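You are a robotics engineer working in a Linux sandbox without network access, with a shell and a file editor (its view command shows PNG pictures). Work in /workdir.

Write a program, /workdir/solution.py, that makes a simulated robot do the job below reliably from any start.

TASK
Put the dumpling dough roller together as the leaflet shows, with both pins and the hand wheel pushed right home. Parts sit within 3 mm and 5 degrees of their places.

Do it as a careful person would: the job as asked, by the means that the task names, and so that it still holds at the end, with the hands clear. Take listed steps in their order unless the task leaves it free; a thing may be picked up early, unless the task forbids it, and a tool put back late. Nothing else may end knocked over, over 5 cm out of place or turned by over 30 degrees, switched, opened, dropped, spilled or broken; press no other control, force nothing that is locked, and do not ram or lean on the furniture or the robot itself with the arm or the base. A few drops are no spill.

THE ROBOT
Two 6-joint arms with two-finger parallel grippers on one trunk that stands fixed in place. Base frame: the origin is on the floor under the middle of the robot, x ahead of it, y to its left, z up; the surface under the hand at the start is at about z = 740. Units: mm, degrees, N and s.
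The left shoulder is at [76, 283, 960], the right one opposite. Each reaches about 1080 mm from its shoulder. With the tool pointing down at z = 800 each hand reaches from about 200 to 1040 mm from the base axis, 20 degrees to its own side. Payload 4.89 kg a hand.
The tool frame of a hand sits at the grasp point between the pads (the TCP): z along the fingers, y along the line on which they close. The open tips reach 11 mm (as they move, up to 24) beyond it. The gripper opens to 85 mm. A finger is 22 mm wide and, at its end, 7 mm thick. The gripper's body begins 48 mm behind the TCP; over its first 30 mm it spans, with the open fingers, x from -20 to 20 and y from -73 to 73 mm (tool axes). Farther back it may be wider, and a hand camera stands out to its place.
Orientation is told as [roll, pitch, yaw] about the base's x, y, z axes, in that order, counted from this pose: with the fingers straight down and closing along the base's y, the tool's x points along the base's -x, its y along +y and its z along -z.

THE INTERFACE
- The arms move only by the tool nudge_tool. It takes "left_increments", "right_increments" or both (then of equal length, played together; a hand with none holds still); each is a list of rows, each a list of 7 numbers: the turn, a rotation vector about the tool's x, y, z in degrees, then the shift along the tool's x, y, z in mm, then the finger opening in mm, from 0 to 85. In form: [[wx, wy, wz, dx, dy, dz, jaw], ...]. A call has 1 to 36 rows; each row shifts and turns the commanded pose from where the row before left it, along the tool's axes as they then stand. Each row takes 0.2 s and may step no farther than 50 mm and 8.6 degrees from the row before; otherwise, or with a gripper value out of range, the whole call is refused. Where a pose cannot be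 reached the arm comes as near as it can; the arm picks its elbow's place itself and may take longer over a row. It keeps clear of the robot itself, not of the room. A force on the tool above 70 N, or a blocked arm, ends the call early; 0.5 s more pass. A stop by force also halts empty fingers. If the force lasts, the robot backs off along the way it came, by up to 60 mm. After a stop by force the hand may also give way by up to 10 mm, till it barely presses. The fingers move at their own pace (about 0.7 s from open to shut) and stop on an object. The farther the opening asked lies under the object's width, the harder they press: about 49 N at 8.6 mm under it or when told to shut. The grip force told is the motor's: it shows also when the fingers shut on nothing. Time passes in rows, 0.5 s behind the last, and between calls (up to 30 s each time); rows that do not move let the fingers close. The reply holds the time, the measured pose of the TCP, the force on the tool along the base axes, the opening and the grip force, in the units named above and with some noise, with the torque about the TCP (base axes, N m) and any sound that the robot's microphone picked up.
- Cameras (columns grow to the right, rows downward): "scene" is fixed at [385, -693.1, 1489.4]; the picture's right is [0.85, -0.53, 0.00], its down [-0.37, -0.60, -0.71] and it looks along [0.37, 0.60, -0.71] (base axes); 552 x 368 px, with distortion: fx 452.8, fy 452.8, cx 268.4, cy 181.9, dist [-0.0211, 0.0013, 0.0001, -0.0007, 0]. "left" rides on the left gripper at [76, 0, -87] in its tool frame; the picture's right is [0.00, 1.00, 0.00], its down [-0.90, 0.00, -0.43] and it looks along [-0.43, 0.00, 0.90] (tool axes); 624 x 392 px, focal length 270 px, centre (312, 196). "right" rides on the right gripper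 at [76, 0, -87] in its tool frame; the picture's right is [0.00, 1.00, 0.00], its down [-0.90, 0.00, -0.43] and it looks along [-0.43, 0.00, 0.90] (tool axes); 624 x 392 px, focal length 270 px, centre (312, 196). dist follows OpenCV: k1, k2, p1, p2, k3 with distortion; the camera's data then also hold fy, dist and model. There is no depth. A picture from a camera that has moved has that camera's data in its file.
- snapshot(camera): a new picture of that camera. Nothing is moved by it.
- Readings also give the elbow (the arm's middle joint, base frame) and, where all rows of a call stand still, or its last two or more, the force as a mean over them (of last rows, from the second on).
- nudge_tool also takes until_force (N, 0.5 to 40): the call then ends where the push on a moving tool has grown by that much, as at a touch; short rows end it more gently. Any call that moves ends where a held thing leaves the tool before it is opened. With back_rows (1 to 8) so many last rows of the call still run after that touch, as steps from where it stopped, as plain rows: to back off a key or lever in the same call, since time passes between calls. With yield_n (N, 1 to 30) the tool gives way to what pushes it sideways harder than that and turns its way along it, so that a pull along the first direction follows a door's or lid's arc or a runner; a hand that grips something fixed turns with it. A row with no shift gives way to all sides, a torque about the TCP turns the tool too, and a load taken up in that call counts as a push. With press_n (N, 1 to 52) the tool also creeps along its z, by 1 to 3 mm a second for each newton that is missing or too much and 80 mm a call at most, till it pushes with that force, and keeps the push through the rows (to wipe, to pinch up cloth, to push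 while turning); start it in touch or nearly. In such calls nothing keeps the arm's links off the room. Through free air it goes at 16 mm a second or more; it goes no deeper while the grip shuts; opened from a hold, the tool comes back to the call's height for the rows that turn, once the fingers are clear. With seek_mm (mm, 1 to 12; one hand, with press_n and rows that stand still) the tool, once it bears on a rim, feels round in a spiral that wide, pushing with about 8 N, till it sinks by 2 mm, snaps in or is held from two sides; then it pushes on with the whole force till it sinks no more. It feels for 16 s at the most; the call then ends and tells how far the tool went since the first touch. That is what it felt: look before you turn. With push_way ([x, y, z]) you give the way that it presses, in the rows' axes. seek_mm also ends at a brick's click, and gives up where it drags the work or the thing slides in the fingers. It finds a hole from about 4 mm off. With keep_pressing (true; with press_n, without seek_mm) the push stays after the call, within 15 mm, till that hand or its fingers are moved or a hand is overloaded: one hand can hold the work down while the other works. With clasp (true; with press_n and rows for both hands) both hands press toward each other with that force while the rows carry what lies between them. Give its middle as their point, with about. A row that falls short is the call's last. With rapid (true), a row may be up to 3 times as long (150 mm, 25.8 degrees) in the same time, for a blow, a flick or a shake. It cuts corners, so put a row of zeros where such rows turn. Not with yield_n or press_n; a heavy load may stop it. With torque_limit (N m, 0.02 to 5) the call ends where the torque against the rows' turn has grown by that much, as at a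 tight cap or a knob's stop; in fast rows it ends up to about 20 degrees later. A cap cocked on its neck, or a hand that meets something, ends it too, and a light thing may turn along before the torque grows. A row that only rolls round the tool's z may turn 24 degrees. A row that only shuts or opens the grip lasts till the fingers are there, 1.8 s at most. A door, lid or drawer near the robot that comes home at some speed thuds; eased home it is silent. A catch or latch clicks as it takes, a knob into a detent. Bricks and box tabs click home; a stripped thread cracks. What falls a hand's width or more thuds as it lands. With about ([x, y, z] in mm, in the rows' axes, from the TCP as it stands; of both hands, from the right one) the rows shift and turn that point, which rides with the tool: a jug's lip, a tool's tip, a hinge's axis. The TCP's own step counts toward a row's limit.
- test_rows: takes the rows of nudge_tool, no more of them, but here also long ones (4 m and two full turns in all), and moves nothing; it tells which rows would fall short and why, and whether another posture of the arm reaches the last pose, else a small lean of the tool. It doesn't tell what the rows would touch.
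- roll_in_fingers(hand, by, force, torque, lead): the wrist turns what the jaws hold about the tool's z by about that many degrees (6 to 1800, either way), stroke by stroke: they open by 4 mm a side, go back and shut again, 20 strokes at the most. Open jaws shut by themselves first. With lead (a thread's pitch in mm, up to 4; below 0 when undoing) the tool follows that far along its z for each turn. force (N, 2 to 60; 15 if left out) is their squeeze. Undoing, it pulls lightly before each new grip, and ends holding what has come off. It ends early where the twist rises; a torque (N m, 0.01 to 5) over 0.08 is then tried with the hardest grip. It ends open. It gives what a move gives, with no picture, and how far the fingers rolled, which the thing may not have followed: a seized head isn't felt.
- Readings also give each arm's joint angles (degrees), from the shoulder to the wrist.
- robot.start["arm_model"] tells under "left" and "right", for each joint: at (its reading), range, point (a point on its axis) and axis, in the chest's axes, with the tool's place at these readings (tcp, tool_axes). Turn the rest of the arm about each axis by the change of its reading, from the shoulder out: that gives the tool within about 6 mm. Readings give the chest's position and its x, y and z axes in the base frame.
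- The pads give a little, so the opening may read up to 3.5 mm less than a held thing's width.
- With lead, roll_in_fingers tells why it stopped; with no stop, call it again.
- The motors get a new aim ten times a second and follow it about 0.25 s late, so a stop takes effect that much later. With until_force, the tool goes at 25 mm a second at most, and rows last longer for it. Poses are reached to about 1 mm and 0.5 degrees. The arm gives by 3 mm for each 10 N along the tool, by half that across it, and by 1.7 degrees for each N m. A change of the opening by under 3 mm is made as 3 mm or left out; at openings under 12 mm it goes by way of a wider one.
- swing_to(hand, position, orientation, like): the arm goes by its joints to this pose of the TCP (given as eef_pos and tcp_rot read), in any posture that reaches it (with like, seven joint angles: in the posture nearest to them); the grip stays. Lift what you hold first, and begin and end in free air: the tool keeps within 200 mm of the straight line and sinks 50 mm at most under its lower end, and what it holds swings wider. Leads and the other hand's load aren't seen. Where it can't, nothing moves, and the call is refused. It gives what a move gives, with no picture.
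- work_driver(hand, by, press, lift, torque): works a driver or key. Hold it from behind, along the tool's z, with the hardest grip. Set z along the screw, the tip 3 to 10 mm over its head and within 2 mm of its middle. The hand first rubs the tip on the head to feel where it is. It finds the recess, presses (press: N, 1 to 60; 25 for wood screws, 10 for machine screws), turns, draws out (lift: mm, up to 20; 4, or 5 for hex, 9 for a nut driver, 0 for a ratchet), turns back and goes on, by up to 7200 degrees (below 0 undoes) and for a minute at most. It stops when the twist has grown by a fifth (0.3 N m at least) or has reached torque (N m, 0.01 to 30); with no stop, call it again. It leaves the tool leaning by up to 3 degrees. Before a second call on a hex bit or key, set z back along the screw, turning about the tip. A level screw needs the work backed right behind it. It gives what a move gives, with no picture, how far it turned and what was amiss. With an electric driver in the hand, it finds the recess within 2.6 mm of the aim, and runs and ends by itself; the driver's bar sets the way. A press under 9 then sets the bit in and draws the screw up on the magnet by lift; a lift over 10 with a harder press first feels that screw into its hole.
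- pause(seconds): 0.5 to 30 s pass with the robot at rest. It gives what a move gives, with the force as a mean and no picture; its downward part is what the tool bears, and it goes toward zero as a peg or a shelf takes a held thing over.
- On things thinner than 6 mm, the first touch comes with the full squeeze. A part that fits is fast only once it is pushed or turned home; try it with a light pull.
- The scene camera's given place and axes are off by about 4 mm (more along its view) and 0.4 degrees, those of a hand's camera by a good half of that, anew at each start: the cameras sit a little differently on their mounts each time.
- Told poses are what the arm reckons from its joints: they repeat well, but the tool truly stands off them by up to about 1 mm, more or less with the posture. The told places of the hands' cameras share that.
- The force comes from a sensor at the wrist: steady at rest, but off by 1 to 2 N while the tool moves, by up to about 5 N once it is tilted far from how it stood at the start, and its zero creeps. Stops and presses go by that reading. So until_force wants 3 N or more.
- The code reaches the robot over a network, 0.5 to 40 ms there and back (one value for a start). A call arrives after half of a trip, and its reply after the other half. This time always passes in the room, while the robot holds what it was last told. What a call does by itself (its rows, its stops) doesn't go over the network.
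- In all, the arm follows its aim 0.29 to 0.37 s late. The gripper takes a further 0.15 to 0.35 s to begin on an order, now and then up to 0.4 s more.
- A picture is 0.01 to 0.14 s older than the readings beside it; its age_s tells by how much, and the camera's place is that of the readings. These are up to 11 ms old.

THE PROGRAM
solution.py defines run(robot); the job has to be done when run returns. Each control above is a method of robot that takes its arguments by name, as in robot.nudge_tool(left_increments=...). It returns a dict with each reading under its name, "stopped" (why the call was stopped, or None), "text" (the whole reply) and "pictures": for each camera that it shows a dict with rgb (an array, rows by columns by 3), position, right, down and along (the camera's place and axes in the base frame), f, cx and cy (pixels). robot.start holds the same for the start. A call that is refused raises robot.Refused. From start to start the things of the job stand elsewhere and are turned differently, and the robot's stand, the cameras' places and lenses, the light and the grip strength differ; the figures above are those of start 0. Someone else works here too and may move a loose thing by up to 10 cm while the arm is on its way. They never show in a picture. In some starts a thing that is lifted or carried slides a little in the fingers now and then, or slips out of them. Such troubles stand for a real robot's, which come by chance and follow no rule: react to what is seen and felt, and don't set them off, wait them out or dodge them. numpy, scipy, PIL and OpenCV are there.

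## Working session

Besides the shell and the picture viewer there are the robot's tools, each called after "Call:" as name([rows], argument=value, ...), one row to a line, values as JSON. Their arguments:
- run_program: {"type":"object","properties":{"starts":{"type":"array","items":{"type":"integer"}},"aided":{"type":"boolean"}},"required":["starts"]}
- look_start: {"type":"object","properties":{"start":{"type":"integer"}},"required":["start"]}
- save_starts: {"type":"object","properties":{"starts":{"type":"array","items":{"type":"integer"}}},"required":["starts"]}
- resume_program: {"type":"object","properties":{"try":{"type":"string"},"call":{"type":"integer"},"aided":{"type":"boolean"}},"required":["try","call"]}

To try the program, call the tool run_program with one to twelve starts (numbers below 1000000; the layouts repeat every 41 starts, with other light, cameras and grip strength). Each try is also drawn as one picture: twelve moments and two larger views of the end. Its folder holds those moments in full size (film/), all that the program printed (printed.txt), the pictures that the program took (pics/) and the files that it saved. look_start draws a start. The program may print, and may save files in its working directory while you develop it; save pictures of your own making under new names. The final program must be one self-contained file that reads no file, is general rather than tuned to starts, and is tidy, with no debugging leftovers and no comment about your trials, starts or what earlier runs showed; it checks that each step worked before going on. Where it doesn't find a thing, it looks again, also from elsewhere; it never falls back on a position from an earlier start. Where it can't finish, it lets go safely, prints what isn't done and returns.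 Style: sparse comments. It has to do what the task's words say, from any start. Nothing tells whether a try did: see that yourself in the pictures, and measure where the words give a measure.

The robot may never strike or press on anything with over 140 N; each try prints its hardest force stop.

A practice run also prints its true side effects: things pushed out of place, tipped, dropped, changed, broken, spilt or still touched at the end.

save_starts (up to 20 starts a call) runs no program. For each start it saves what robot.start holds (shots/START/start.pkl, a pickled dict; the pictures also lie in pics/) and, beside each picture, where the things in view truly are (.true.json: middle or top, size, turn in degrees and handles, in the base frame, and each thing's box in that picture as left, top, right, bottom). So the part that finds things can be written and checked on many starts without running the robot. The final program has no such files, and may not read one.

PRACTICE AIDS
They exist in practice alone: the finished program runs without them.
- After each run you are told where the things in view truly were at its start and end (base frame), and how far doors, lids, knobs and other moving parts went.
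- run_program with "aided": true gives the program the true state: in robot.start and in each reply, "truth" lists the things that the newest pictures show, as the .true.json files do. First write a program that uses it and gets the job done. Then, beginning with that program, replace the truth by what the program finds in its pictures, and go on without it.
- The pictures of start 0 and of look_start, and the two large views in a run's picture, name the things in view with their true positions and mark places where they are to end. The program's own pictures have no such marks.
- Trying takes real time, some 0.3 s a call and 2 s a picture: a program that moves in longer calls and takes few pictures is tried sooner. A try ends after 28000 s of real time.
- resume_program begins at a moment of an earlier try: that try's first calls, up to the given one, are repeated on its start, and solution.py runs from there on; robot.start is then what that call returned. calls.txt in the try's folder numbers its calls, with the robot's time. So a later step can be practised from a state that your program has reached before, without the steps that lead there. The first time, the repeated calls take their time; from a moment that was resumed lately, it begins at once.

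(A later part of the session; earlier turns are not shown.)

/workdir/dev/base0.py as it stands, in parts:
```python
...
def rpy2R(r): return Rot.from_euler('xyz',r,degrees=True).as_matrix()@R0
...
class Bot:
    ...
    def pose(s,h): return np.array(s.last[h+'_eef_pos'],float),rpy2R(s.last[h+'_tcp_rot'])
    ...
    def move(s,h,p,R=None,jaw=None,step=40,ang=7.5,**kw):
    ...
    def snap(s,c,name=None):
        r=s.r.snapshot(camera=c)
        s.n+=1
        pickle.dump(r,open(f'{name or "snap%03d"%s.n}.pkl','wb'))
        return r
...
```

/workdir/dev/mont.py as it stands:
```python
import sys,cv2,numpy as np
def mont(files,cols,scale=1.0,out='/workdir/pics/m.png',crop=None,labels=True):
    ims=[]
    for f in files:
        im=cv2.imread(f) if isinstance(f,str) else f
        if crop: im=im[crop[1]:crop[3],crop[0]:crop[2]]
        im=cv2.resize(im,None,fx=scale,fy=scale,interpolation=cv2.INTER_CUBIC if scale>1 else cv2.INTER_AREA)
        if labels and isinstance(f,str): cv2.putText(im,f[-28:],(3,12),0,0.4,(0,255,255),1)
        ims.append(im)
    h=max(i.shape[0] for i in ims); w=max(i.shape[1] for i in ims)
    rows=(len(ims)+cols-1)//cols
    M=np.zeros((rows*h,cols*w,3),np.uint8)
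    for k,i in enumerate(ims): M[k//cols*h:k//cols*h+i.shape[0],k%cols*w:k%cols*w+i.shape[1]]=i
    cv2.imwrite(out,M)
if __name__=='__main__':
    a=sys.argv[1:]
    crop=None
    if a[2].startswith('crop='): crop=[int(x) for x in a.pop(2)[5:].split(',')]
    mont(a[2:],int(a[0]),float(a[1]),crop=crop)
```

Call:
run_program(starts=[36])

```text
start 36: the program ran to its end; ended at 23 s after 28 calls; force stops 0; side effects: none; picture: runs/006_start36/film.png
truly, at the start (base frame, mm): dough roller frame middle [795.0, 0.0, 813.0], turned -90.0 degrees; low bearing block middle [677.0, 365.0, 755.0], turned -90.0 degrees; tall bearing block middle [677.0, 290.0, 769.0], turned -90.0 degrees; drilled bearing block middle [677.0, 215.0, 762.0], turned -90.0 degrees; locking pin middle [543.0, -340.0, 749.0], turned 101.0 degrees; low bearing block middle [792.0, 421.0, 753.0], turned -75.0 degrees; tall bearing block middle [771.0, 332.0, 769.0], turned 136.0 degrees; drilled bearing block middle [914.0, -96.0, 755.0], turned 116.0 degrees; locking pin middle [698.0, -388.0, 767.0], turned -90.0 degrees; square-ended roller shaft middle [830.0, 289.0, 776.0], turned -90.0 degrees; plain roller shaft middle [961.0, 322.0, 767.0], turned -176.0 degrees; red hand wheel middle [847.0, -383.0, 806.0], turned -90.0 degrees; flour tray middle [543.0, -237.0, 752.0], turned -82.0 degrees; yellow guard plate middle [795.0, -225.0, 806.0], turned -90.0 degrees; green outlet plate middle [885.0, -225.0, 806.0], turned -90.0 degrees; grey parts board middle [795.0, 290.0, 758.0], turned -90.0 degrees
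truly, at the end (base frame, mm): dough roller frame middle [795.0, 0.0, 813.0], turned -90.0 degrees; low bearing block middle [677.0, 365.0, 755.0], turned -90.0 degrees; tall bearing block middle [677.0, 290.0, 769.0], turned -90.0 degrees; drilled bearing block middle [677.0, 215.0, 762.0], turned -90.0 degrees; locking pin middle [543.0, -340.0, 749.0], turned 101.0 degrees; low bearing block middle [792.0, 421.0, 753.0], turned -75.0 degrees; tall bearing block middle [771.0, 332.0, 769.0], turned 136.0 degrees; drilled bearing block middle [914.0, -96.0, 755.0], turned 116.0 degrees; locking pin middle [698.0, -388.0, 767.0], turned -90.0 degrees; square-ended roller shaft middle [830.0, 289.0, 776.0], turned -90.0 degrees; plain roller shaft middle [961.0, 322.0, 767.0], turned -176.0 degrees; flour tray middle [543.0, -237.0, 752.0], turned -82.0 degrees; yellow guard plate middle [795.0, -225.0, 806.0], turned -90.0 degrees; green outlet plate middle [885.0, -225.0, 806.0], turned -90.0 degrees; leaflet middle [1071.0, -9.0, 873.0], turned -91.0 degrees; grey parts board middle [795.0, 290.0, 758.0], turned -90.0 degrees
move left [ 450.  550. 1100.] err [-0.5  0.   0.5] [ 0.1 -0.1  0. ] [0.3, -0.2, 0.0] [-37.6, -14.0, 0.0, 108.4, 94.3, 89.8, -37.6]
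move right [1080.3 -160.  1027.2] err [-9.7  0.1  0.7] [-0.1  0.7  0. ] [-1.3, 0.2, -0.2] [8.4, 76.5, 0.0, 2.9, 123.4, 95.8, 6.0]
move right [1080.3  -60.  1027.2] err [-10.3 -95.9   0.2] [-0.2  0.6 -0.1] [-1.3, 0.1, 0.2] [8.6, 77.4, 0.0, 1.1, 122.7, 95.9, 6.1]
move right [1080.3   40.  1027.2] err [ -11.  -191.8    0.3] [-0.2  0.5 -0.1] [-1.2, 0.1, -0.1] [8.9, 77.4, 0.0, 1.1, 122.8, 96.1, 6.3]
move right [1080.3  140.  1027.2] err [ -12.  -287.1    0.4] [-0.2  0.2  0.1] [-1.5, 0.1, 0.3] [9.2, 76.8, 0.0, 2.5, 123.8, 96.2, 6.6]
move right [1030.3  140.  1027.2] err [  34.3 -275.7   -0.9] [-0.2  0.2  0.1] [-0.9, 0.1, 0.2] [10.0, 76.8, 0.0, 2.8, 123.9, 96.8, 7.2]
move right [1040.3 -160.   957.2] err [ 0.4 -0.6  0.7] [-0.  -0.2 -0.2] [-0.9, 0.3, 0.1] [8.7, 64.9, 0.0, 37.2, 146.9, 96.1, 6.0]
move right [1040.3  -60.   957.2] err [0.6 0.2 0.9] [0.2 0.  0.2] [-1.6, 0.2, 0.0] [15.3, 75.9, 0.0, 14.6, 134.5, 100.9, 11.2]
move right [1040.3   40.   957.2] err [ -1.6 -78.2  -0.8] [ 0.  -0.   0.1] [-0.9, -0.1, -0.2] [16.7, 81.8, 0.0, 2.6, 128.2, 101.8, 12.1]
move right [1040.3  140.   957.2] err [  -2.4 -175.9   -0.6] [ 0.  -0.1  0.1] [-0.8, -0.1, 0.2] [16.8, 82.6, 0.0, 1.1, 127.5, 101.9, 12.2]
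move right [990.3 140.  957.2] err [  42.5 -164.7   -0.4] [ 0.  -0.1  0.2] [-1.2, 0.2, 0.1] [17.6, 82.6, 0.0, 1.1, 127.4, 102.4, 12.8]
move right [ 992.2 -160.   872.3] err [ 1.2  1.3 -0.6] [-0.2 -0.  -0.2] [-0.9, 0.1, 0.3] [8.9, 62.7, 0.0, 48.5, 145.9, 94.9, 7.0]
move right [992.2 -60.  872.3] err [ 0.6 -2.1  0.5] [-0.1 -0.3  0.3] [-0.5, 0.1, 0.0] [15.4, 69.2, 0.0, 35.2, 138.6, 98.7, 13.0]
move right [992.2  40.  872.3] err [ -2.7 -12.3  -0.2] [-0.2  0.2 -0.2] [-0.9, -0.3, -0.1] [21.0, 85.5, 0.0, 1.1, 119.6, 101.6, 17.3]
move right [992.2 140.  872.3] err [-3.800e+00 -1.097e+02  1.000e-01] [-0.3  0.1 -0.2] [-0.9, 0.1, -0.1] [21.1, 85.5, 0.0, 1.1, 119.7, 101.6, 17.4]
move right [942.2 140.  872.3] err [ 37.5 -92.1  -0.8] [-0.5 -0.3 -0.1] [-0.9, 0.1, 0.1] [22.4, 84.7, 0.0, 3.1, 121.2, 102.3, 18.5]
```

```bash
cd /workdir; cat dev/base0.py > solution.py; cat >> solution.py <<'E'
def campose(c,elev,yaw=0):
    R=rpy2R([0,-(90+elev),yaw])
    return np.array(c,float)-R@[76,0,-87],R
def run(robot):
    b=Bot(robot)
    b.move('right',[450,-550,1100])
    for (x,z,el) in [(945,1025,-45),(925,965,-45),(880,900,-55)]:
        for y in [140,50]:
            p,R=campose([x,y,z],el,-10)
            b.move('left',p,R)
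            b.snap('left')
        b.move('left',p+[-50,60,30],R)
    # frame views
    b.move('left',[750,0,1000],rpy2R([0,0,0]))
    for c,el,yaw in [([795,0,1020],-115,0),([795,60,1020],-115,0),([640,0,950],-70,0),([600,0,850],-45,0),([795,190,930],-60,-90),([680,120,950],-60,-45)]:
        p,R=campose(c,el,yaw)
        q,Q=b.pose('left'); b.move('left',[q[0],q[1],1000],Q)
        b.move('left',[p[0],p[1],1000],R)
        b.move('left',p,R); b.snap('left')
    q,Q=b.pose('left'); b.move('left',[q[0],q[1],1000],Q)
E
```

```text
(no output)
```

Call:
run_program(starts=[36])

```text
start 36: the program ran to its end; ended at 49 s after 42 calls; force stops 0; side effects: none; picture: runs/007_start36/film.png
truly, at the start (base frame, mm): dough roller frame middle [795.0, 0.0, 813.0], turned -90.0 degrees; low bearing block middle [677.0, 365.0, 755.0], turned -90.0 degrees; tall bearing block middle [677.0, 290.0, 769.0], turned -90.0 degrees; drilled bearing block middle [677.0, 215.0, 762.0], turned -90.0 degrees; locking pin middle [543.0, -340.0, 749.0], turned 101.0 degrees; low bearing block middle [792.0, 421.0, 753.0], turned -75.0 degrees; tall bearing block middle [771.0, 332.0, 769.0], turned 136.0 degrees; drilled bearing block middle [914.0, -96.0, 755.0], turned 116.0 degrees; locking pin middle [698.0, -388.0, 767.0], turned -90.0 degrees; square-ended roller shaft middle [830.0, 289.0, 776.0], turned -90.0 degrees; plain roller shaft middle [961.0, 322.0, 767.0], turned -176.0 degrees; red hand wheel middle [847.0, -383.0, 806.0], turned -90.0 degrees; flour tray middle [543.0, -237.0, 752.0], turned -82.0 degrees; yellow guard plate middle [795.0, -225.0, 806.0], turned -90.0 degrees; green outlet plate middle [885.0, -225.0, 806.0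], turned -90.0 degrees; grey parts board middle [795.0, 290.0, 758.0], turned -90.0 degrees
truly, at the end (base frame, mm): dough roller frame middle [795.0, 0.0, 813.0], turned -90.0 degrees; low bearing block middle [677.0, 365.0, 755.0], turned -90.0 degrees; tall bearing block middle [677.0, 290.0, 769.0], turned -90.0 degrees; drilled bearing block middle [677.0, 215.0, 762.0], turned -90.0 degrees; locking pin middle [543.0, -340.0, 749.0], turned 101.0 degrees; low bearing block middle [792.0, 421.0, 753.0], turned -75.0 degrees; tall bearing block middle [771.0, 332.0, 769.0], turned 136.0 degrees; drilled bearing block middle [914.0, -96.0, 755.0], turned 116.0 degrees; locking pin middle [698.0, -388.0, 767.0], turned -90.0 degrees; square-ended roller shaft middle [830.0, 289.0, 776.0], turned -90.0 degrees; plain roller shaft middle [961.0, 322.0, 767.0], turned -176.0 degrees; red hand wheel middle [847.0, -383.0, 806.0], turned -90.0 degrees; flour tray middle [543.0, -237.0, 752.0], turned -82.0 degrees; yellow guard plate middle [795.0, -225.0, 806.0], turned -90.0 degrees; green outlet plate middle [885.0, -225.0, 806.0], turned -90.0 degrees; leaflet middle [1071.0, -9.0, 873.0], turned -91.0 degrees
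7.499e+02 1.000e-01 1.000e+03] err [ 0.   0.2 -0.8] [ 0.   0.1 -0. ] [0.5, 0.3, 0.0] [21.7, 45.7, 0.0, 46.6, 92.3, 89.8, 21.6]
move left [ 827.1    0.  1000. ] err [-46.5   0.4  -0.4] [ -0.  -15.1   0.1] [-0.4, 0.1, -0.2] [20.0, 66.3, 0.0, 5.3, 62.3, 86.7, 19.6]
move left [827.1   0.  909. ] err [-46.    0.5  87.9] [  0.2 -14.7   0.1] [-0.1, 0.5, -0.3] [19.9, 67.5, 0.0, 3.3, 61.1, 86.3, 19.4]
move left [7.811e+02 5.000e-01 1.000e+03] err [-0.3  1.  -0.2] [0. 0. 0.] [-0.4, 0.9, -0.6] [19.8, 67.8, 0.0, 2.1, 60.3, 86.4, 19.4]
move left [ 827.1   60.  1000. ] err [-46.7 -57.6  -0.2] [  0.1 -14.6   0.1] [-0.2, 0.2, -0.8] [19.8, 67.4, 0.0, 2.9, 60.6, 86.4, 19.3]
move left [827.1  60.  909. ] err [-44.  -51.8  81.5] [  0.4 -13.6   0.2] [-0.4, 0.8, -0.5] [19.2, 67.0, 0.0, 5.1, 61.5, 85.8, 18.6]
move left [ 783.1    8.2 1000. ] err [-1.7  0.5 -0.2] [ 0.1 -0.2  0. ] [-0.2, 0.6, -0.9] [19.2, 68.2, 0.0, 1.2, 59.0, 85.8, 18.6]
move left [ 741.2    0.  1000. ] err [ 1.6 -0.7  1.1] [-0.3  0.3  0. ] [1.4, -1.7, 0.6] [24.6, 36.0, 0.0, 69.7, 123.6, 98.4, 23.3]
move left [741.2   0.  894.2] err [ 0.6  0.1 -0.4] [ 0.1 -0.  -0.1] [1.1, -0.9, 0.9] [24.5, 41.4, 0.0, 77.5, 137.2, 98.1, 23.3]
move left [7.418e+02 1.000e-01 1.000e+03] err [-0.3 -0.3  0.2] [0. 0. 0.] [0.9, -0.7, 0.3] [24.5, 35.6, 0.0, 70.5, 124.5, 98.1, 23.3]
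move left [ 715.3    0.  1000. ] err [-0.3  0.2  0.6] [ 0.  -0.2  0.2] [2.8, -3.2, 1.3] [28.9, 31.8, 0.0, 91.7, 164.8, 110.0, 21.0]
move left [715.3   0.  842.2] err [ 0.1 -0.3 -0.4] [-0.2  0.2 -0.2] [2.5, -3.1, 1.7] [28.9, 46.3, 0.0, 95.0, 182.2, 110.1, 21.7]
move left [ 7.154e+02 -3.000e-01  1.000e+03] err [-1.   0.5  0.2] [ 0.1 -0.   0.1] [2.3, -3.3, 1.4] [28.9, 31.7, 0.0, 91.5, 164.2, 110.1, 21.6]
move left [ 795.    80.7 1000. ] err [-0.1 -0.1 -0.2] [-0.  -0.4  0.3] [-0.7, 0.0, 0.3] [6.4, 39.7, 0.0, 62.8, 106.3, 59.8, -82.8]
move left [795.   80.7 892.7] err [ 0.   0.7 -0.1] [-0.1  0.1 -0.3] [-0.8, 0.7, 0.7] [6.4, 44.8, 0.0, 70.2, 118.8, 60.3, -82.2]
move left [ 795.    81.4 1000. ] err [ 0.2 -0.7  0.3] [ 0.   0.1 -0. ] [-0.1, 0.4, 0.0] [6.5, 39.8, 0.0, 62.4, 106.1, 60.4, -82.1]
move left [ 757.3   42.7 1000. ] err [-0.2  0.6 -0.2] [ 0.  -0.3  0.2] [0.7, -0.5, 1.7] [14.0, 30.6, 0.0, 83.8, 141.1, 75.0, -27.5]
move left [757.3  42.7 912.7] err [-0.6  0.8 -0.1] [-0.2  0.2  0.3] [0.6, -1.2, 1.5] [14.1, 36.4, 0.0, 88.3, 151.0, 75.3, -27.6]
move left [ 756.7   43.5 1000. ] err [0.1 0.1 0.7] [0. 0. 0.] [0.5, -0.7, 0.8] [14.1, 30.6, 0.0, 83.4, 140.2, 75.4, -27.6]
```

```bash
cd /workdir; cat > dev/leaf.py <<'E'
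import pickle,glob,numpy as np,cv2
pics=[]
for f in sorted(glob.glob('runs/006_start36/snap*.pkl'))+sorted(glob.glob('runs/007_start36/snap*.pkl'))[:6]:
    r=pickle.load(open(f,'rb')); pics.append(list(r['pictures'].values())[0])
o=np.array([977.7,-9,740]); u=np.array([-0.017,-1,0]); v=np.array([148,-2.5,265.]); v/=np.linalg.norm(v)
tiles=[]
for r in range(3):
  for c in range(4):
    cu=(c-1.5)*102; cv=[222,136,50][r]
    a,b=np.meshgrid(np.linspace(-58,58,580),np.linspace(50,-50,500))
    P=o+(a+cu)[...,None]*u+(b+cv)[...,None]*v
    best=None
    for p in pics:
        d=P-p['position']; z=d@p['along']; x=d@p['right']/z*p['f']+p['cx']; y=d@p['down']/z*p['f']+p['cy']
        ok=(x>0)&(x<624)&(y>0)&((y<235)|((abs(x-312)<85)&(y<360)))
        area=abs((x[0,-1]-x[0,0])*(y[-1,0]-y[0,0]))
        sc=ok.mean()**6*area
        if best is None or sc>best[0]: best=(sc,p,x,y)
    _,p,x,y=best
    tiles.append(cv2.remap(p['rgb'][...,::-1].copy(),x.astype('f'),y.astype('f'),cv2.INTER_CUBIC))
cv2.imwrite('pics/leaf1.png',np.vstack([np.hstack(tiles[i:i+3]) for i in (0,3)]))
cv2.imwrite('pics/leaf2.png',np.vstack([np.hstack(tiles[i:i+3]) for i in (6,9)]))
E
python3 dev/leaf.py
```

```text
(no output)
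```

View /workdir/pics/leaf1.png

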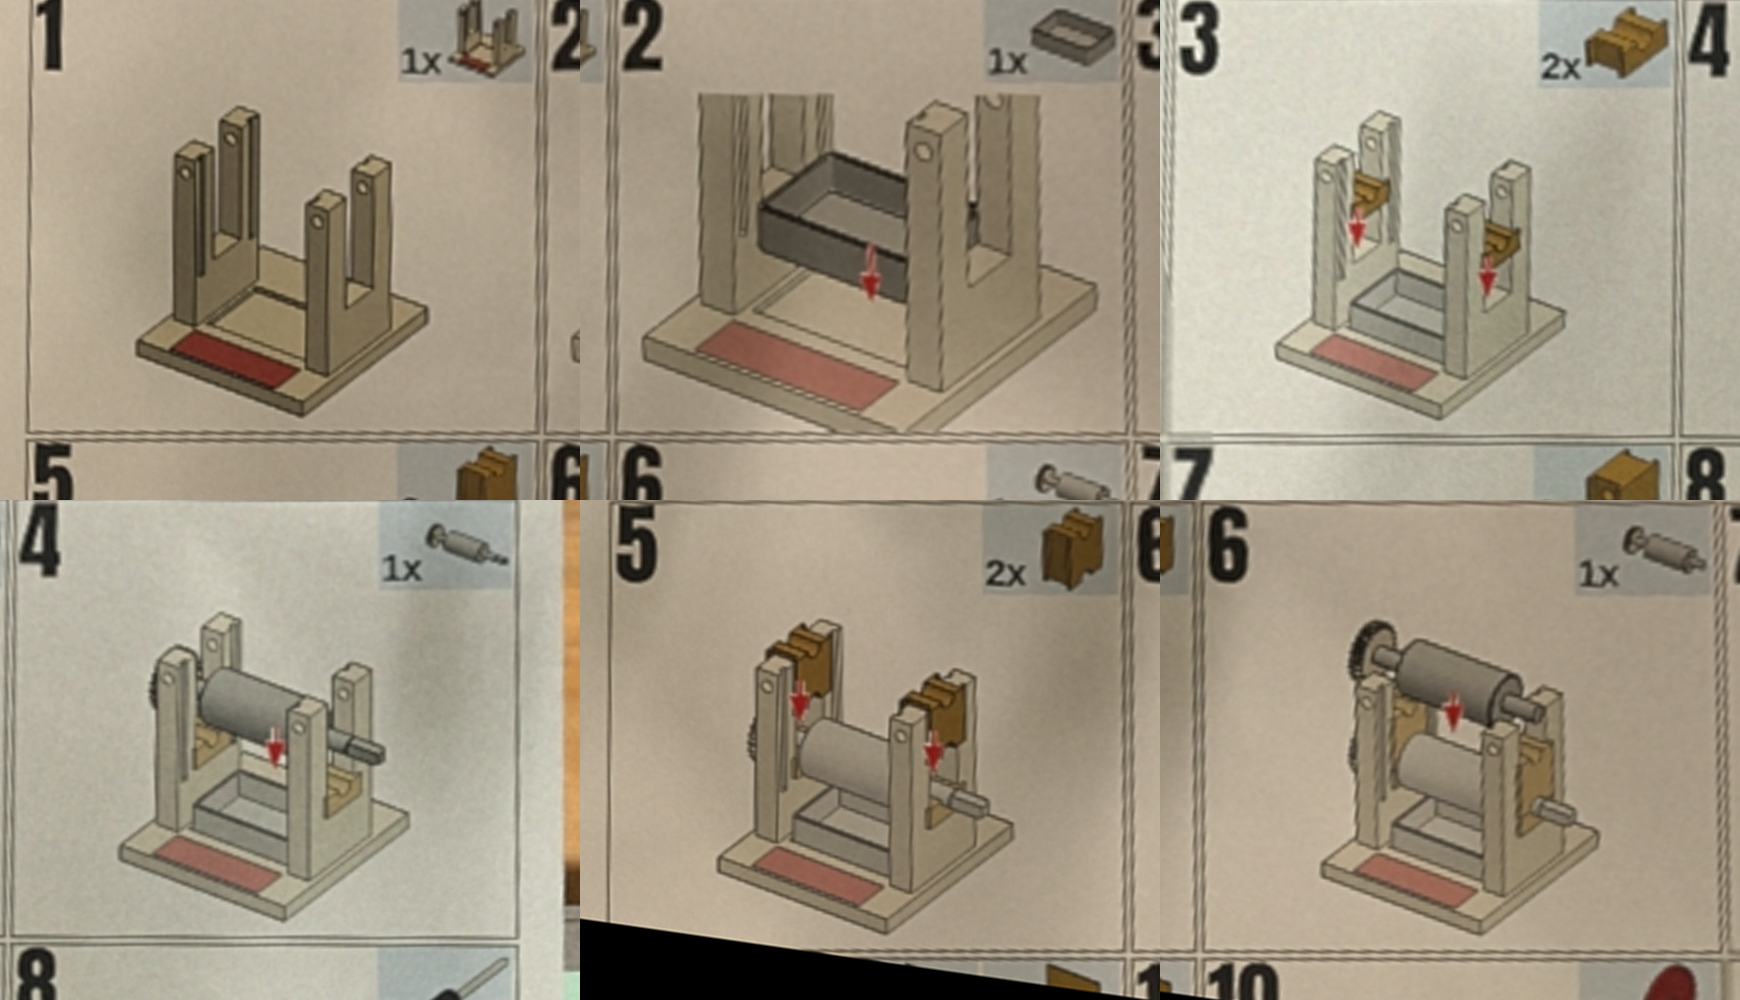

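View /workdir/pics/leaf2.png

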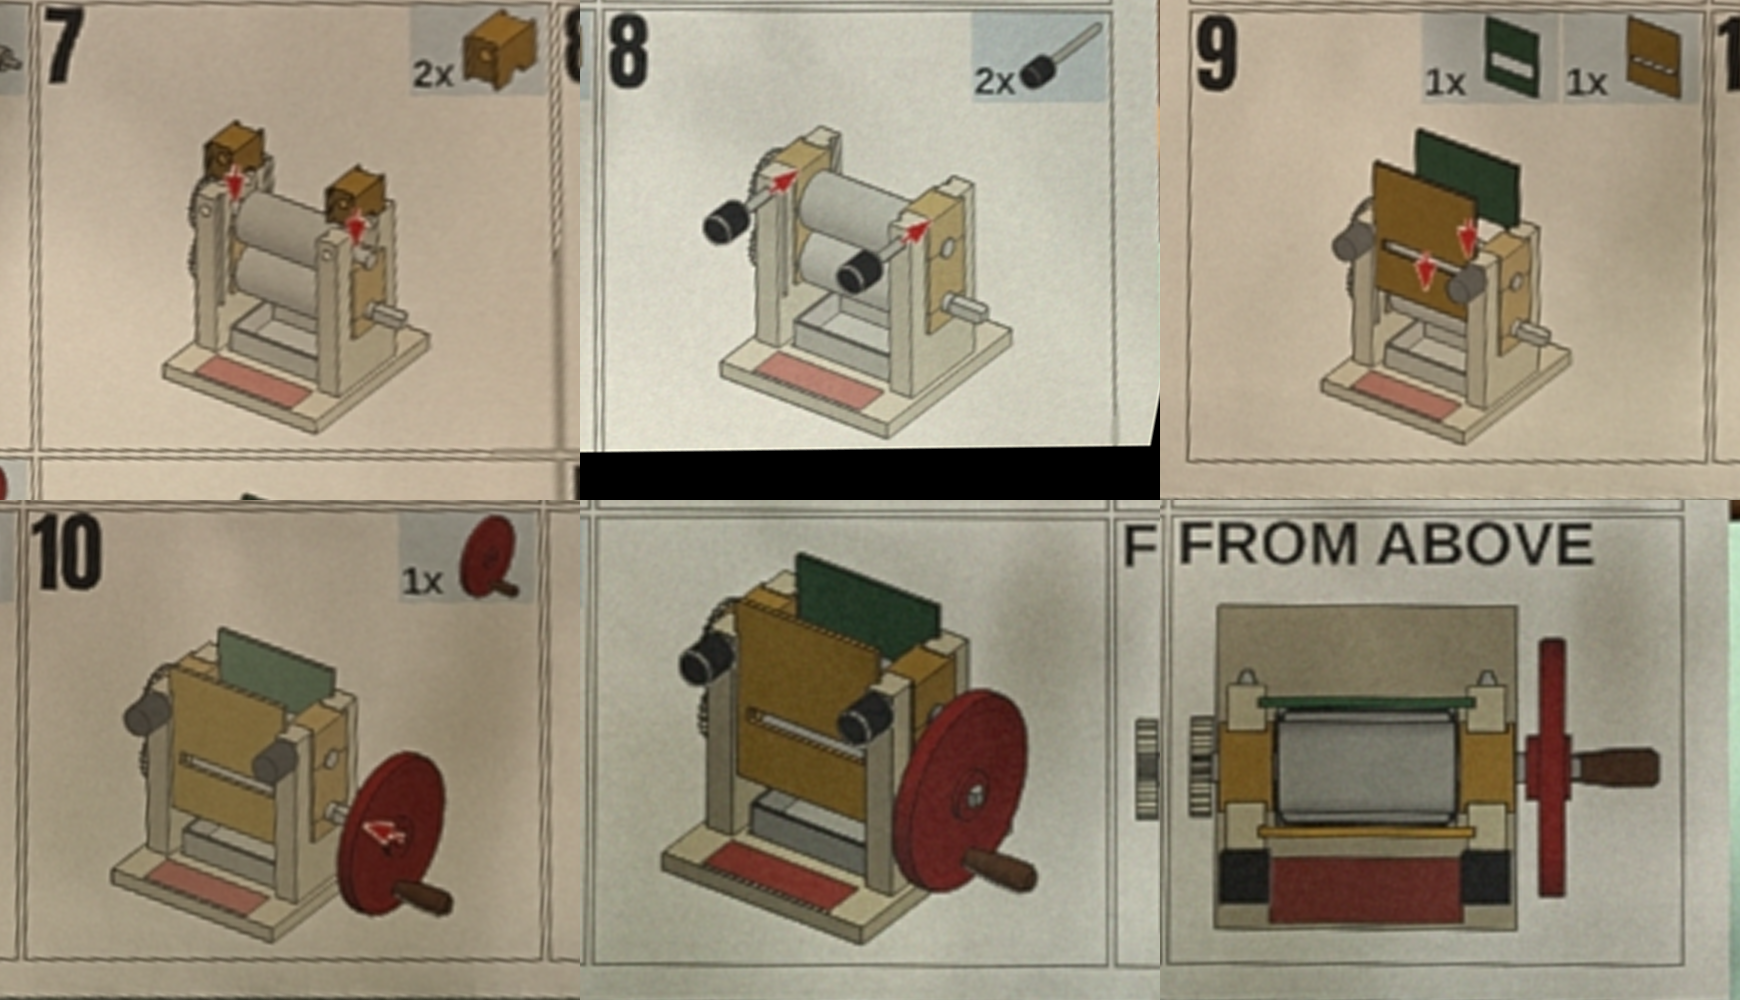

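```bash
cd /workdir; python3 dev/mont.py 2 1.5 $(ls runs/007_start36/pics/0*left.png | tail -6)
```

```text
(no output)
```

View /workdir/pics/m.png

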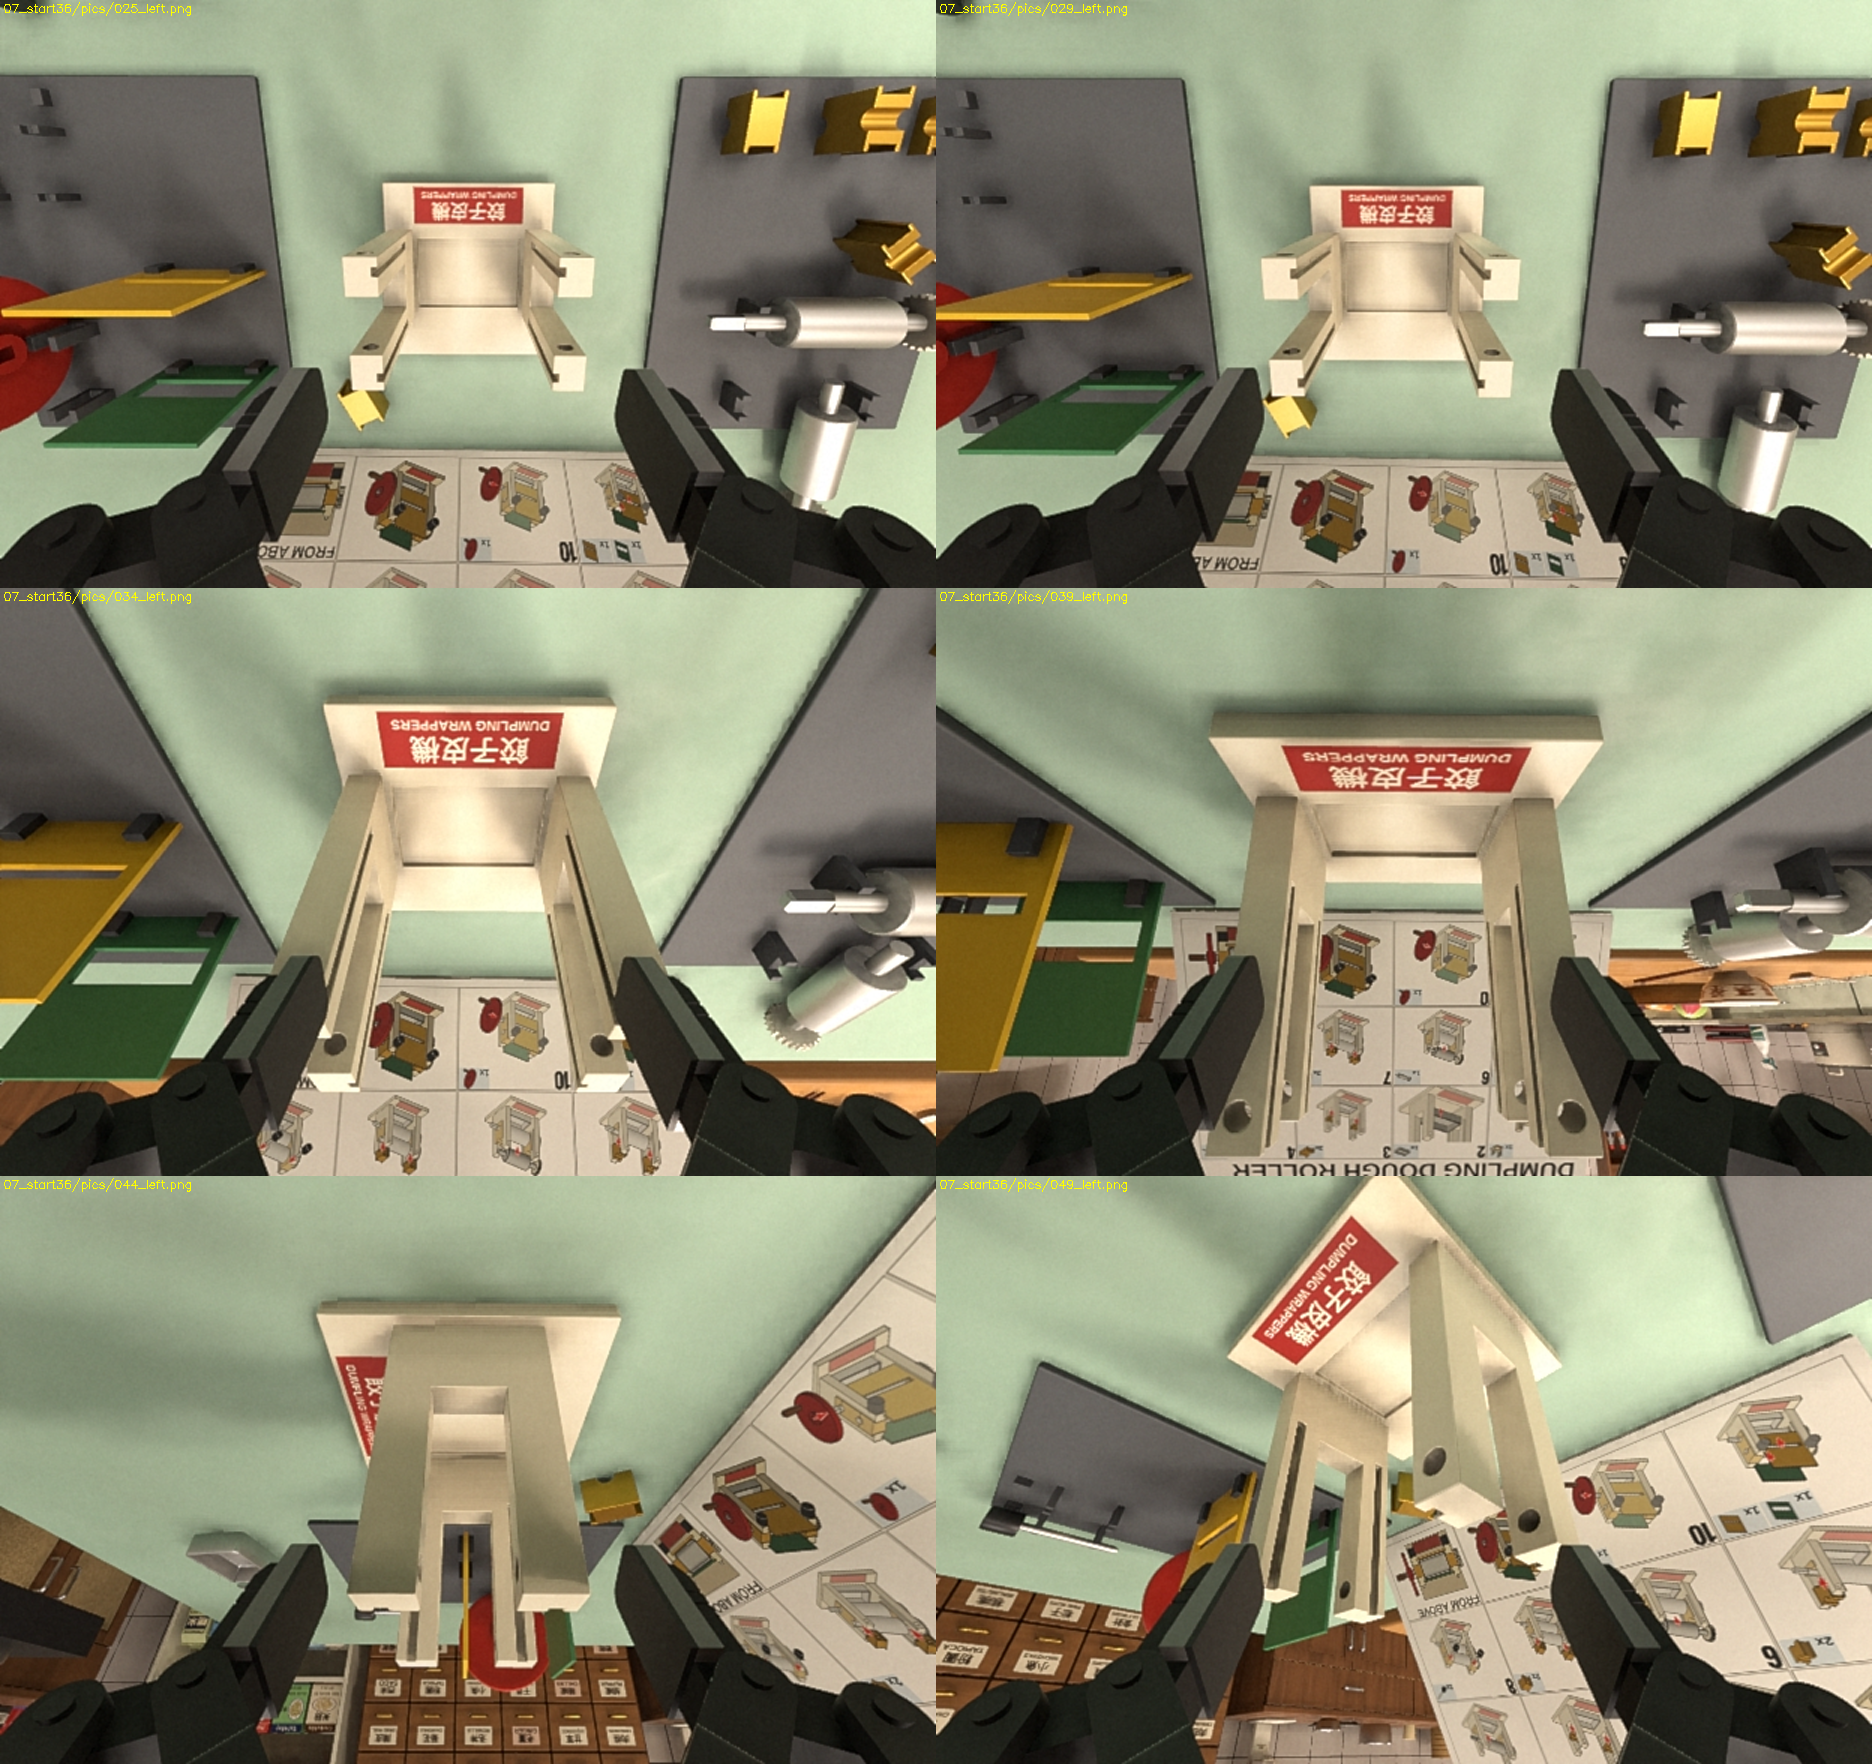

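```bash
cd /workdir; python3 - <<'E'
import pickle,numpy as np
np.set_printoptions(precision=3,suppress=True,linewidth=200)
exec(open('dev/base0.py').read())
for s in range(0,44,3):
    d=pickle.load(open(f'shots/{s}/start.pkl','rb'))
    o=[]
    for h in ['left','right']:
        p=d['pictures'][h]; R=rpy2R(d[h+'_tcp_rot'])
        o+= [R.T@(p['position']-d[h+'_eef_pos']), R.T@p['along'], p['f'],p['cx'],p['cy'],p['rgb'].shape[:2], 'dist' in p]
    print(s,d['chest position'],d['left_eef_pos'],d['right_eef_pos'],d['arm_model']['left']['point'][0],*o)
E
cat dev/base0.py > solution.py; cat >> solution.py <<'E'
def campose(c,elev,yaw=0):
    R=rpy2R([0,-(90+elev),yaw])
    return np.array(c,float)-R@[76,0,-87],R
def run(robot):
    b=Bot(robot)
    t=time.time()
    b.move('left',[500,100,950],rpy2R([0,0,0]))
    def nud(rows,**k):
        t0=time.time()
        r=b.last=robot.nudge_tool(left_increments=rows,**k)
        print(np.sum(rows,0)[:6],len(rows),'->',r['time'],r['left_eef_pos'],r['left_tcp_rot'],r['left_width'],r['left_wrist_force'],round(time.time()-t0,2))
    Z=[0,0,0,0,0,0,85]
    for i in range(3): nud([Z])
    nud([Z]*5)
    for i in range(4): nud([[0,0,0,0.3,0,0,85]])
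    for i in range(3): nud([[0,0,0,0,-1,0,85]])
    for i in range(3): nud([[0,0,0,0,0,1,85]])
    for i in range(3): nud([[0,0,0.3,0,0,0,85]])
    nud([[0,0,0,0,40,0,85]]*3); nud([Z]); nud([Z])
    nud([[0,0,0,0,-40,0,85]]*3); nud([Z]); nud([Z])
    nud([[0,0,0,0,40,0,85]]*3+[Z]*3); nud([Z]); nud([Z])
    nud([[0,0,0,0,-40,0,85]]*3+[Z]*3); nud([Z]); nud([Z])
    b.last=robot.pause(seconds=2); print(b.last['left_eef_pos'])
    # pictures of the left gripper
    b.move('left',[500,100,950],rpy2R([0,0,0]))
    p,R=campose([480,-150,1030],-25,90)
    b.move('right',[p[0]-50,p[1]-50,1050],rpy2R([0,0,90]))
    b.move('right',p,R)
    for yaw,jaw in [(0,85),(-45,85),(-90,85),(-90,58),(-90,25),(-90,0),(90,25)]:
        b.move('left',[480,80,950],rpy2R([0,0,yaw/2]),jaw)
        b.move('left',[480,80,950],rpy2R([0,0,yaw]),jaw)
        nud([[0,0,0,0,0,0,jaw]]*3)
        r=b.snap('right'); pickle.dump(b.last,open('state%03d.pkl'%b.n,'wb'))
        b.snap('left')
    print(time.time()-t)
E
```

```text
0 [0.1, 0.1, 959.9] [614.5, 348.1, 1044.6] [591.8, -97.2, 1047.0] [60.0, 420.0, 0.0] [ 76.7  -0.2 -85.6] [-0.431 -0.001  0.902] 270.5 312.0 196.0 (392, 624) False [ 75.8  -0.4 -86.3] [-0.43  -0.001  0.903] 270.5 312.0 196.0 (392, 624) False
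3 [-0.2, -0.1, 960.0] [496.0, 260.3, 1077.7] [541.3, -145.9, 1109.6] [60.0, 420.0, 0.0] [ 76.101   0.667 -85.7  ] [-0.429  0.002  0.903] 270.5 312.0 196.0 (392, 624) False [ 75.9  -0.2 -86. ] [-0.43   0.001  0.903] 270.5 312.0 196.0 (392, 624) False
6 [-0.1, -0.1, 960.2] [648.0, 324.3, 1032.0] [554.4, -264.0, 1024.5] [60.0, 420.0, 0.0] [ 76.1  -0.1 -86. ] [-0.431 -0.001  0.902] 270.5 312.0 196.0 (392, 624) False [ 75.8  -0.1 -86.4] [-0.432  0.     0.902] 270.5 312.0 196.0 (392, 624) False
9 [-0.0, 0.0, 959.8] [514.2, 407.9, 1047.7] [559.2, -42.5, 1072.8] [60.0, 420.0, 0.0] [ 75.2   0.5 -86. ] [-0.432 -0.001  0.902] 270.5 312.0 196.0 (392, 624) False [ 76.1   0.3 -86.4] [-0.432 -0.001  0.902] 270.5 312.0 196.0 (392, 624) False
12 [0.1, -0.1, 959.9] [601.2, 373.3, 1092.6] [531.4, -178.7, 1112.8] [60.0, 420.0, 0.0] [ 76.5   0.  -86. ] [-0.43   0.     0.903] 270.5 312.0 196.0 (392, 624) False [ 75.5    -0.032 -86.4  ] [-0.431  0.     0.902] 270.5 312.0 196.0 (392, 624) False
15 [-0.1, 0.0, 960.0] [601.1, 340.8, 1092.0] [616.7, -176.1, 1020.6] [60.0, 420.0, 0.0] [ 75.201  -0.369 -85.8  ] [-0.429  0.001  0.903] 270.5 312.0 196.0 (392, 624) False [ 75.2     0.051 -86.3  ] [-0.428 -0.     0.904] 270.5 312.0 196.0 (392, 624) False
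18 [0.1, 0.1, 959.9] [581.4, 434.0, 1022.8] [473.4, -32.6, 1102.5] [60.0, 420.0, 0.0] [ 76.3    -0.649 -85.499] [-0.431 -0.001  0.903] 270.5 312.0 196.0 (392, 624) False [ 75.599  -0.432 -86.5  ] [-0.43  -0.     0.903] 270.5 312.0 196.0 (392, 624) False
21 [0.1, -0.1, 959.9] [485.6, 280.5, 1105.7] [628.3, -249.3, 1069.3] [60.0, 420.0, 0.0] [ 75.9  -0.3 -86.2] [-0.431  0.001  0.902] 270.5 312.0 196.0 (392, 624) False [ 75.4   0.  -86.9] [-0.43  -0.001  0.903] 270.5 312.0 196.0 (392, 624) False
24 [0.1, -0.2, 960.2] [589.3, 484.8, 1072.1] [559.6, -40.4, 1066.6] [60.0, 420.0, 0.0] [ 76.4  -0.7 -85.6] [-0.43  -0.     0.903] 270.5 312.0 196.0 (392, 624) False [ 75.9    -0.167 -86.165] [-0.43  -0.001  0.903] 270.5 312.0 196.0 (392, 624) False
27 [0.0, -0.0, 959.9] [625.4, 251.4, 1113.4] [519.3, -211.2, 1020.2] [60.0, 420.0, 0.0] [ 74.6    -0.249 -85.5  ] [-0.428  0.001  0.904] 270.5 312.0 196.0 (392, 624) False [ 75.6   0.4 -86. ] [-0.429 -0.     0.903] 270.5 312.0 196.0 (392, 624) False
30 [0.1, 0.0, 960.1] [515.7, 310.9, 1029.2] [539.5, -151.2, 1097.4] [60.0, 420.0, 0.0] [ 76.   -0.9 -85.9] [-0.43   0.001  0.903] 270.5 312.0 196.0 (392, 624) False [ 75.5    -0.168 -86.1  ] [-0.431  0.001  0.902] 270.5 312.0 196.0 (392, 624) False
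33 [0.0, -0.1, 960.0] [690.2, 366.8, 1046.9] [666.6, -189.0, 1041.4] [60.0, 420.0, 0.0] [ 75.7  -0.7 -85.7] [-0.429  0.     0.903] 270.5 312.0 196.0 (392, 624) False [ 75.6  -0.1 -86.4] [-0.43   0.001  0.903] 270.5 312.0 196.0 (392, 624) False
36 [0.2, -0.0, 959.9] [568.0, 359.6, 1067.2] [596.4, -128.6, 1079.6] [60.0, 420.0, 0.0] [ 74.8    0.05 -85.8 ] [-0.428 -0.001  0.904] 270.5 312.0 196.0 (392, 624) False [ 75.85    0.151 -86.232] [-0.429 -0.001  0.903] 270.5 312.0 196.0 (392, 624) False
39 [0.1, -0.1, 959.8] [671.9, 365.4, 1096.4] [579.4, -175.5, 1087.3] [60.0, 420.0, 0.0] [ 75.251   0.5   -86.369] [-0.43   0.     0.903] 270.5 312.0 196.0 (392, 624) False [ 75.999   0.066 -86.466] [-0.429 -0.001  0.904] 270.5 312.0 196.0 (392, 624) False
42 [-0.1, -0.1, 960.0] [629.5, 501.9, 1059.5] [607.2, -124.9, 1077.8] [60.0, 420.0, 0.0] [ 76.05    0.8   -85.933] [-0.43   0.     0.903] 270.5 312.0 196.0 (392, 624) False [ 75.7  -0.2 -86.4] [-0.43   0.001  0.903] 270.5 312.0 196.0 (392, 624) False
```

Call:
run_program(starts=[36])

```text
start 36: the program ran to its end; ended at 77 s after 69 calls; force stops 0; side effects: none; picture: runs/008_start36/film.png
truly, at the start (base frame, mm): dough roller frame middle [795.0, 0.0, 813.0], turned -90.0 degrees; low bearing block middle [677.0, 365.0, 755.0], turned -90.0 degrees; tall bearing block middle [677.0, 290.0, 769.0], turned -90.0 degrees; drilled bearing block middle [677.0, 215.0, 762.0], turned -90.0 degrees; locking pin middle [543.0, -340.0, 749.0], turned 101.0 degrees; low bearing block middle [792.0, 421.0, 753.0], turned -75.0 degrees; tall bearing block middle [771.0, 332.0, 769.0], turned 136.0 degrees; drilled bearing block middle [914.0, -96.0, 755.0], turned 116.0 degrees; locking pin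 middle [698.0, -388.0, 767.0], turned -90.0 degrees; square-ended roller shaft middle [830.0, 289.0, 776.0], turned -90.0 degrees; plain roller shaft middle [961.0, 322.0, 767.0], turned -176.0 degrees; red hand wheel middle [847.0, -383.0, 806.0], turned -90.0 degrees; flour tray middle [543.0, -237.0, 752.0], turned -82.0 degrees; yellow guard plate middle [795.0, -225.0, 806.0], turned -90.0 degrees; green outlet plate middle [885.0, -225.0, 806.0], turned -90.0 degrees; grey parts board middle [795.0, 290.0, 758.0], turned -90.0 degrees
truly, at the end (base frame, mm): dough roller frame middle [795.0, 0.0, 813.0], turned -90.0 degrees; low bearing block middle [677.0, 365.0, 755.0], turned -90.0 degrees; tall bearing block middle [677.0, 290.0, 769.0], turned -90.0 degrees; drilled bearing block middle [677.0, 215.0, 762.0], turned -90.0 degrees; locking pin middle [543.0, -340.0, 749.0], turned 101.0 degrees; low bearing block middle [792.0, 421.0, 753.0], turned -75.0 degrees; tall bearing block middle [771.0, 332.0, 769.0], turned 136.0 degrees; drilled bearing block middle [914.0, -96.0, 755.0], turned 116.0 degrees; locking pin middle [698.0, -388.0, 767.0], turned -90.0 degrees; square-ended roller shaft middle [830.0, 289.0, 776.0], turned -90.0 degrees; plain roller shaft middle [961.0, 322.0, 767.0], turned -176.0 degrees; red hand wheel middle [847.0, -383.0, 806.0], turned -90.0 degrees; flour tray middle [543.0, -237.0, 752.0], turned -82.0 degrees; yellow guard plate middle [795.0, -225.0, 806.0], turned -90.0 degrees; green outlet plate middle [885.0, -225.0, 806.0], turned -90.0 degrees; grey parts board middle [795.0, 290.0, 758.0], turned -90.0 degrees
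 err [0.  0.4 0.4] [-0.1 -0.3 -0.3] [-2.5, -2.2, -1.5] [3.7, 2.3, 0.0, 124.5, 134.6, 24.9, -81.6]
move left [480.  80. 950.] err [-0.3  0.4 -0.1] [0. 0. 0.] [0.1, 0.4, 0.1] [24.6, 10.6, 0.0, 107.7, 118.3, 90.0, 24.6]
move left [480.  80. 950.] err [ 0.1 -0.5 -0.3] [0.  0.1 0. ] [0.4, 0.4, -0.2] [24.7, 10.7, 0.0, 107.6, 118.2, 89.9, 24.6]
[0 0 0 0 0 0] 3 -> 44.7 [480.1, 79.4, 949.8] [0.0, 0.1, 0.0] 85.1 [0.2, 0.3, 0.0] 0.92
move left [480.  80. 950.] err [ 0.4  0.5 -0.3] [-0.1 -0.2 -0. ] [0.2, 0.1, -0.3] [24.6, 10.5, 0.0, 107.8, 118.6, 90.1, 2.1]
move left [480.  80. 950.] err [-0.3 -0.1  0.5] [-0.1 -0.3 -0.1] [-0.2, 0.0, -0.2] [24.6, 10.4, 0.0, 107.9, 118.6, 90.0, -20.2]
[0 0 0 0 0 0] 3 -> 49.2 [479.7, 80.0, 950.5] [0.1, -0.2, -44.8] 85.1 [0.1, -0.1, -0.1] 1.07
move left [480.  80. 950.] err [-0.2 -0.1 -0.4] [0.2 0.3 0.2] [0.1, 0.1, -0.1] [24.6, 10.8, 0.0, 107.5, 117.9, 89.9, -20.6]
move left [480.  80. 950.] err [-0.1  0.   0.7] [ 0.1  0.1 -0.2] [0.0, 0.3, 0.0] [24.7, 10.6, 0.0, 107.5, 118.0, 90.1, -65.2]
[0 0 0 0 0 0] 3 -> 53.4 [479.9, 80.1, 950.6] [-0.1, 0.1, -89.7] 85.1 [0.2, 0.2, 0.1] 1.04
move left [480.  80. 950.] err [ 0.  -0.4  0.4] [ 0.  -0.1  0.1] [-0.3, 0.5, -0.3] [24.7, 10.6, 0.0, 107.7, 118.4, 90.0, -20.4]
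move left [480.  80. 950.] err [-0.2  0.  -0.7] [-0.3 -0.1  0.2] [-0.2, -0.1, 0.0] [24.7, 10.5, 0.0, 108.0, 118.8, 90.1, -65.5]
[0 0 0 0 0 0] 3 -> 58.8 [479.8, 80.0, 949.1] [0.2, -0.1, -90.1] 58.5 [-0.1, 0.1, 0.1] 0.99
move left [480.  80. 950.] err [-0.1  0.1 -0.2] [-0.3 -0.   0.2] [0.1, 0.0, 0.1] [24.7, 10.6, 0.0, 107.8, 118.5, 90.3, -20.5]
move left [480.  80. 950.] err [-0.1  0.  -0.4] [ 0.1 -0.  -0.3] [0.0, 0.2, -0.2] [24.6, 10.6, 0.0, 107.7, 118.3, 90.0, -65.1]
[0 0 0 0 0 0] 3 -> 64.2 [479.9, 80.0, 949.7] [-0.1, 0.0, -89.7] 25.2 [0.2, 0.1, -0.3] 1.04
move left [480.  80. 950.] err [-0.2  0.1  0.8] [0.  0.  0.2] [-0.1, 0.1, 0.1] [24.6, 10.6, 0.0, 107.6, 118.1, 90.0, -20.5]
move left [480.  80. 950.] err [ 0.   0.  -0.4] [0.1 0.  0. ] [0.1, -0.2, -0.1] [24.6, 10.6, 0.0, 107.7, 118.3, 89.9, -65.4]
[0 0 0 0 0 0] 3 -> 69.4 [479.9, 80.0, 949.5] [-0.1, 0.0, -89.9] 0.0 [0.1, -0.2, -0.1] 1.51
move left [480.  80. 950.] err [-0.2  0.1 -0.5] [0.1 0.  0.3] [0.2, -0.3, 0.0] [24.6, 10.6, 0.0, 107.8, 118.5, 90.0, 69.3]
move left [480.  80. 950.] err [0.  0.  0.7] [ 0.1 -0.1  0. ] [-0.1, 0.1, -0.4] [24.7, 10.5, 0.0, 107.7, 118.3, 90.1, 114.7]
[0 0 0 0 0 0] 3 -> 77.3 [480.0, 80.0, 950.7] [-0.1, 0.0, 89.9] 24.9 [-0.2, 0.0, -0.2] 1.31
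76.13804030418396
```

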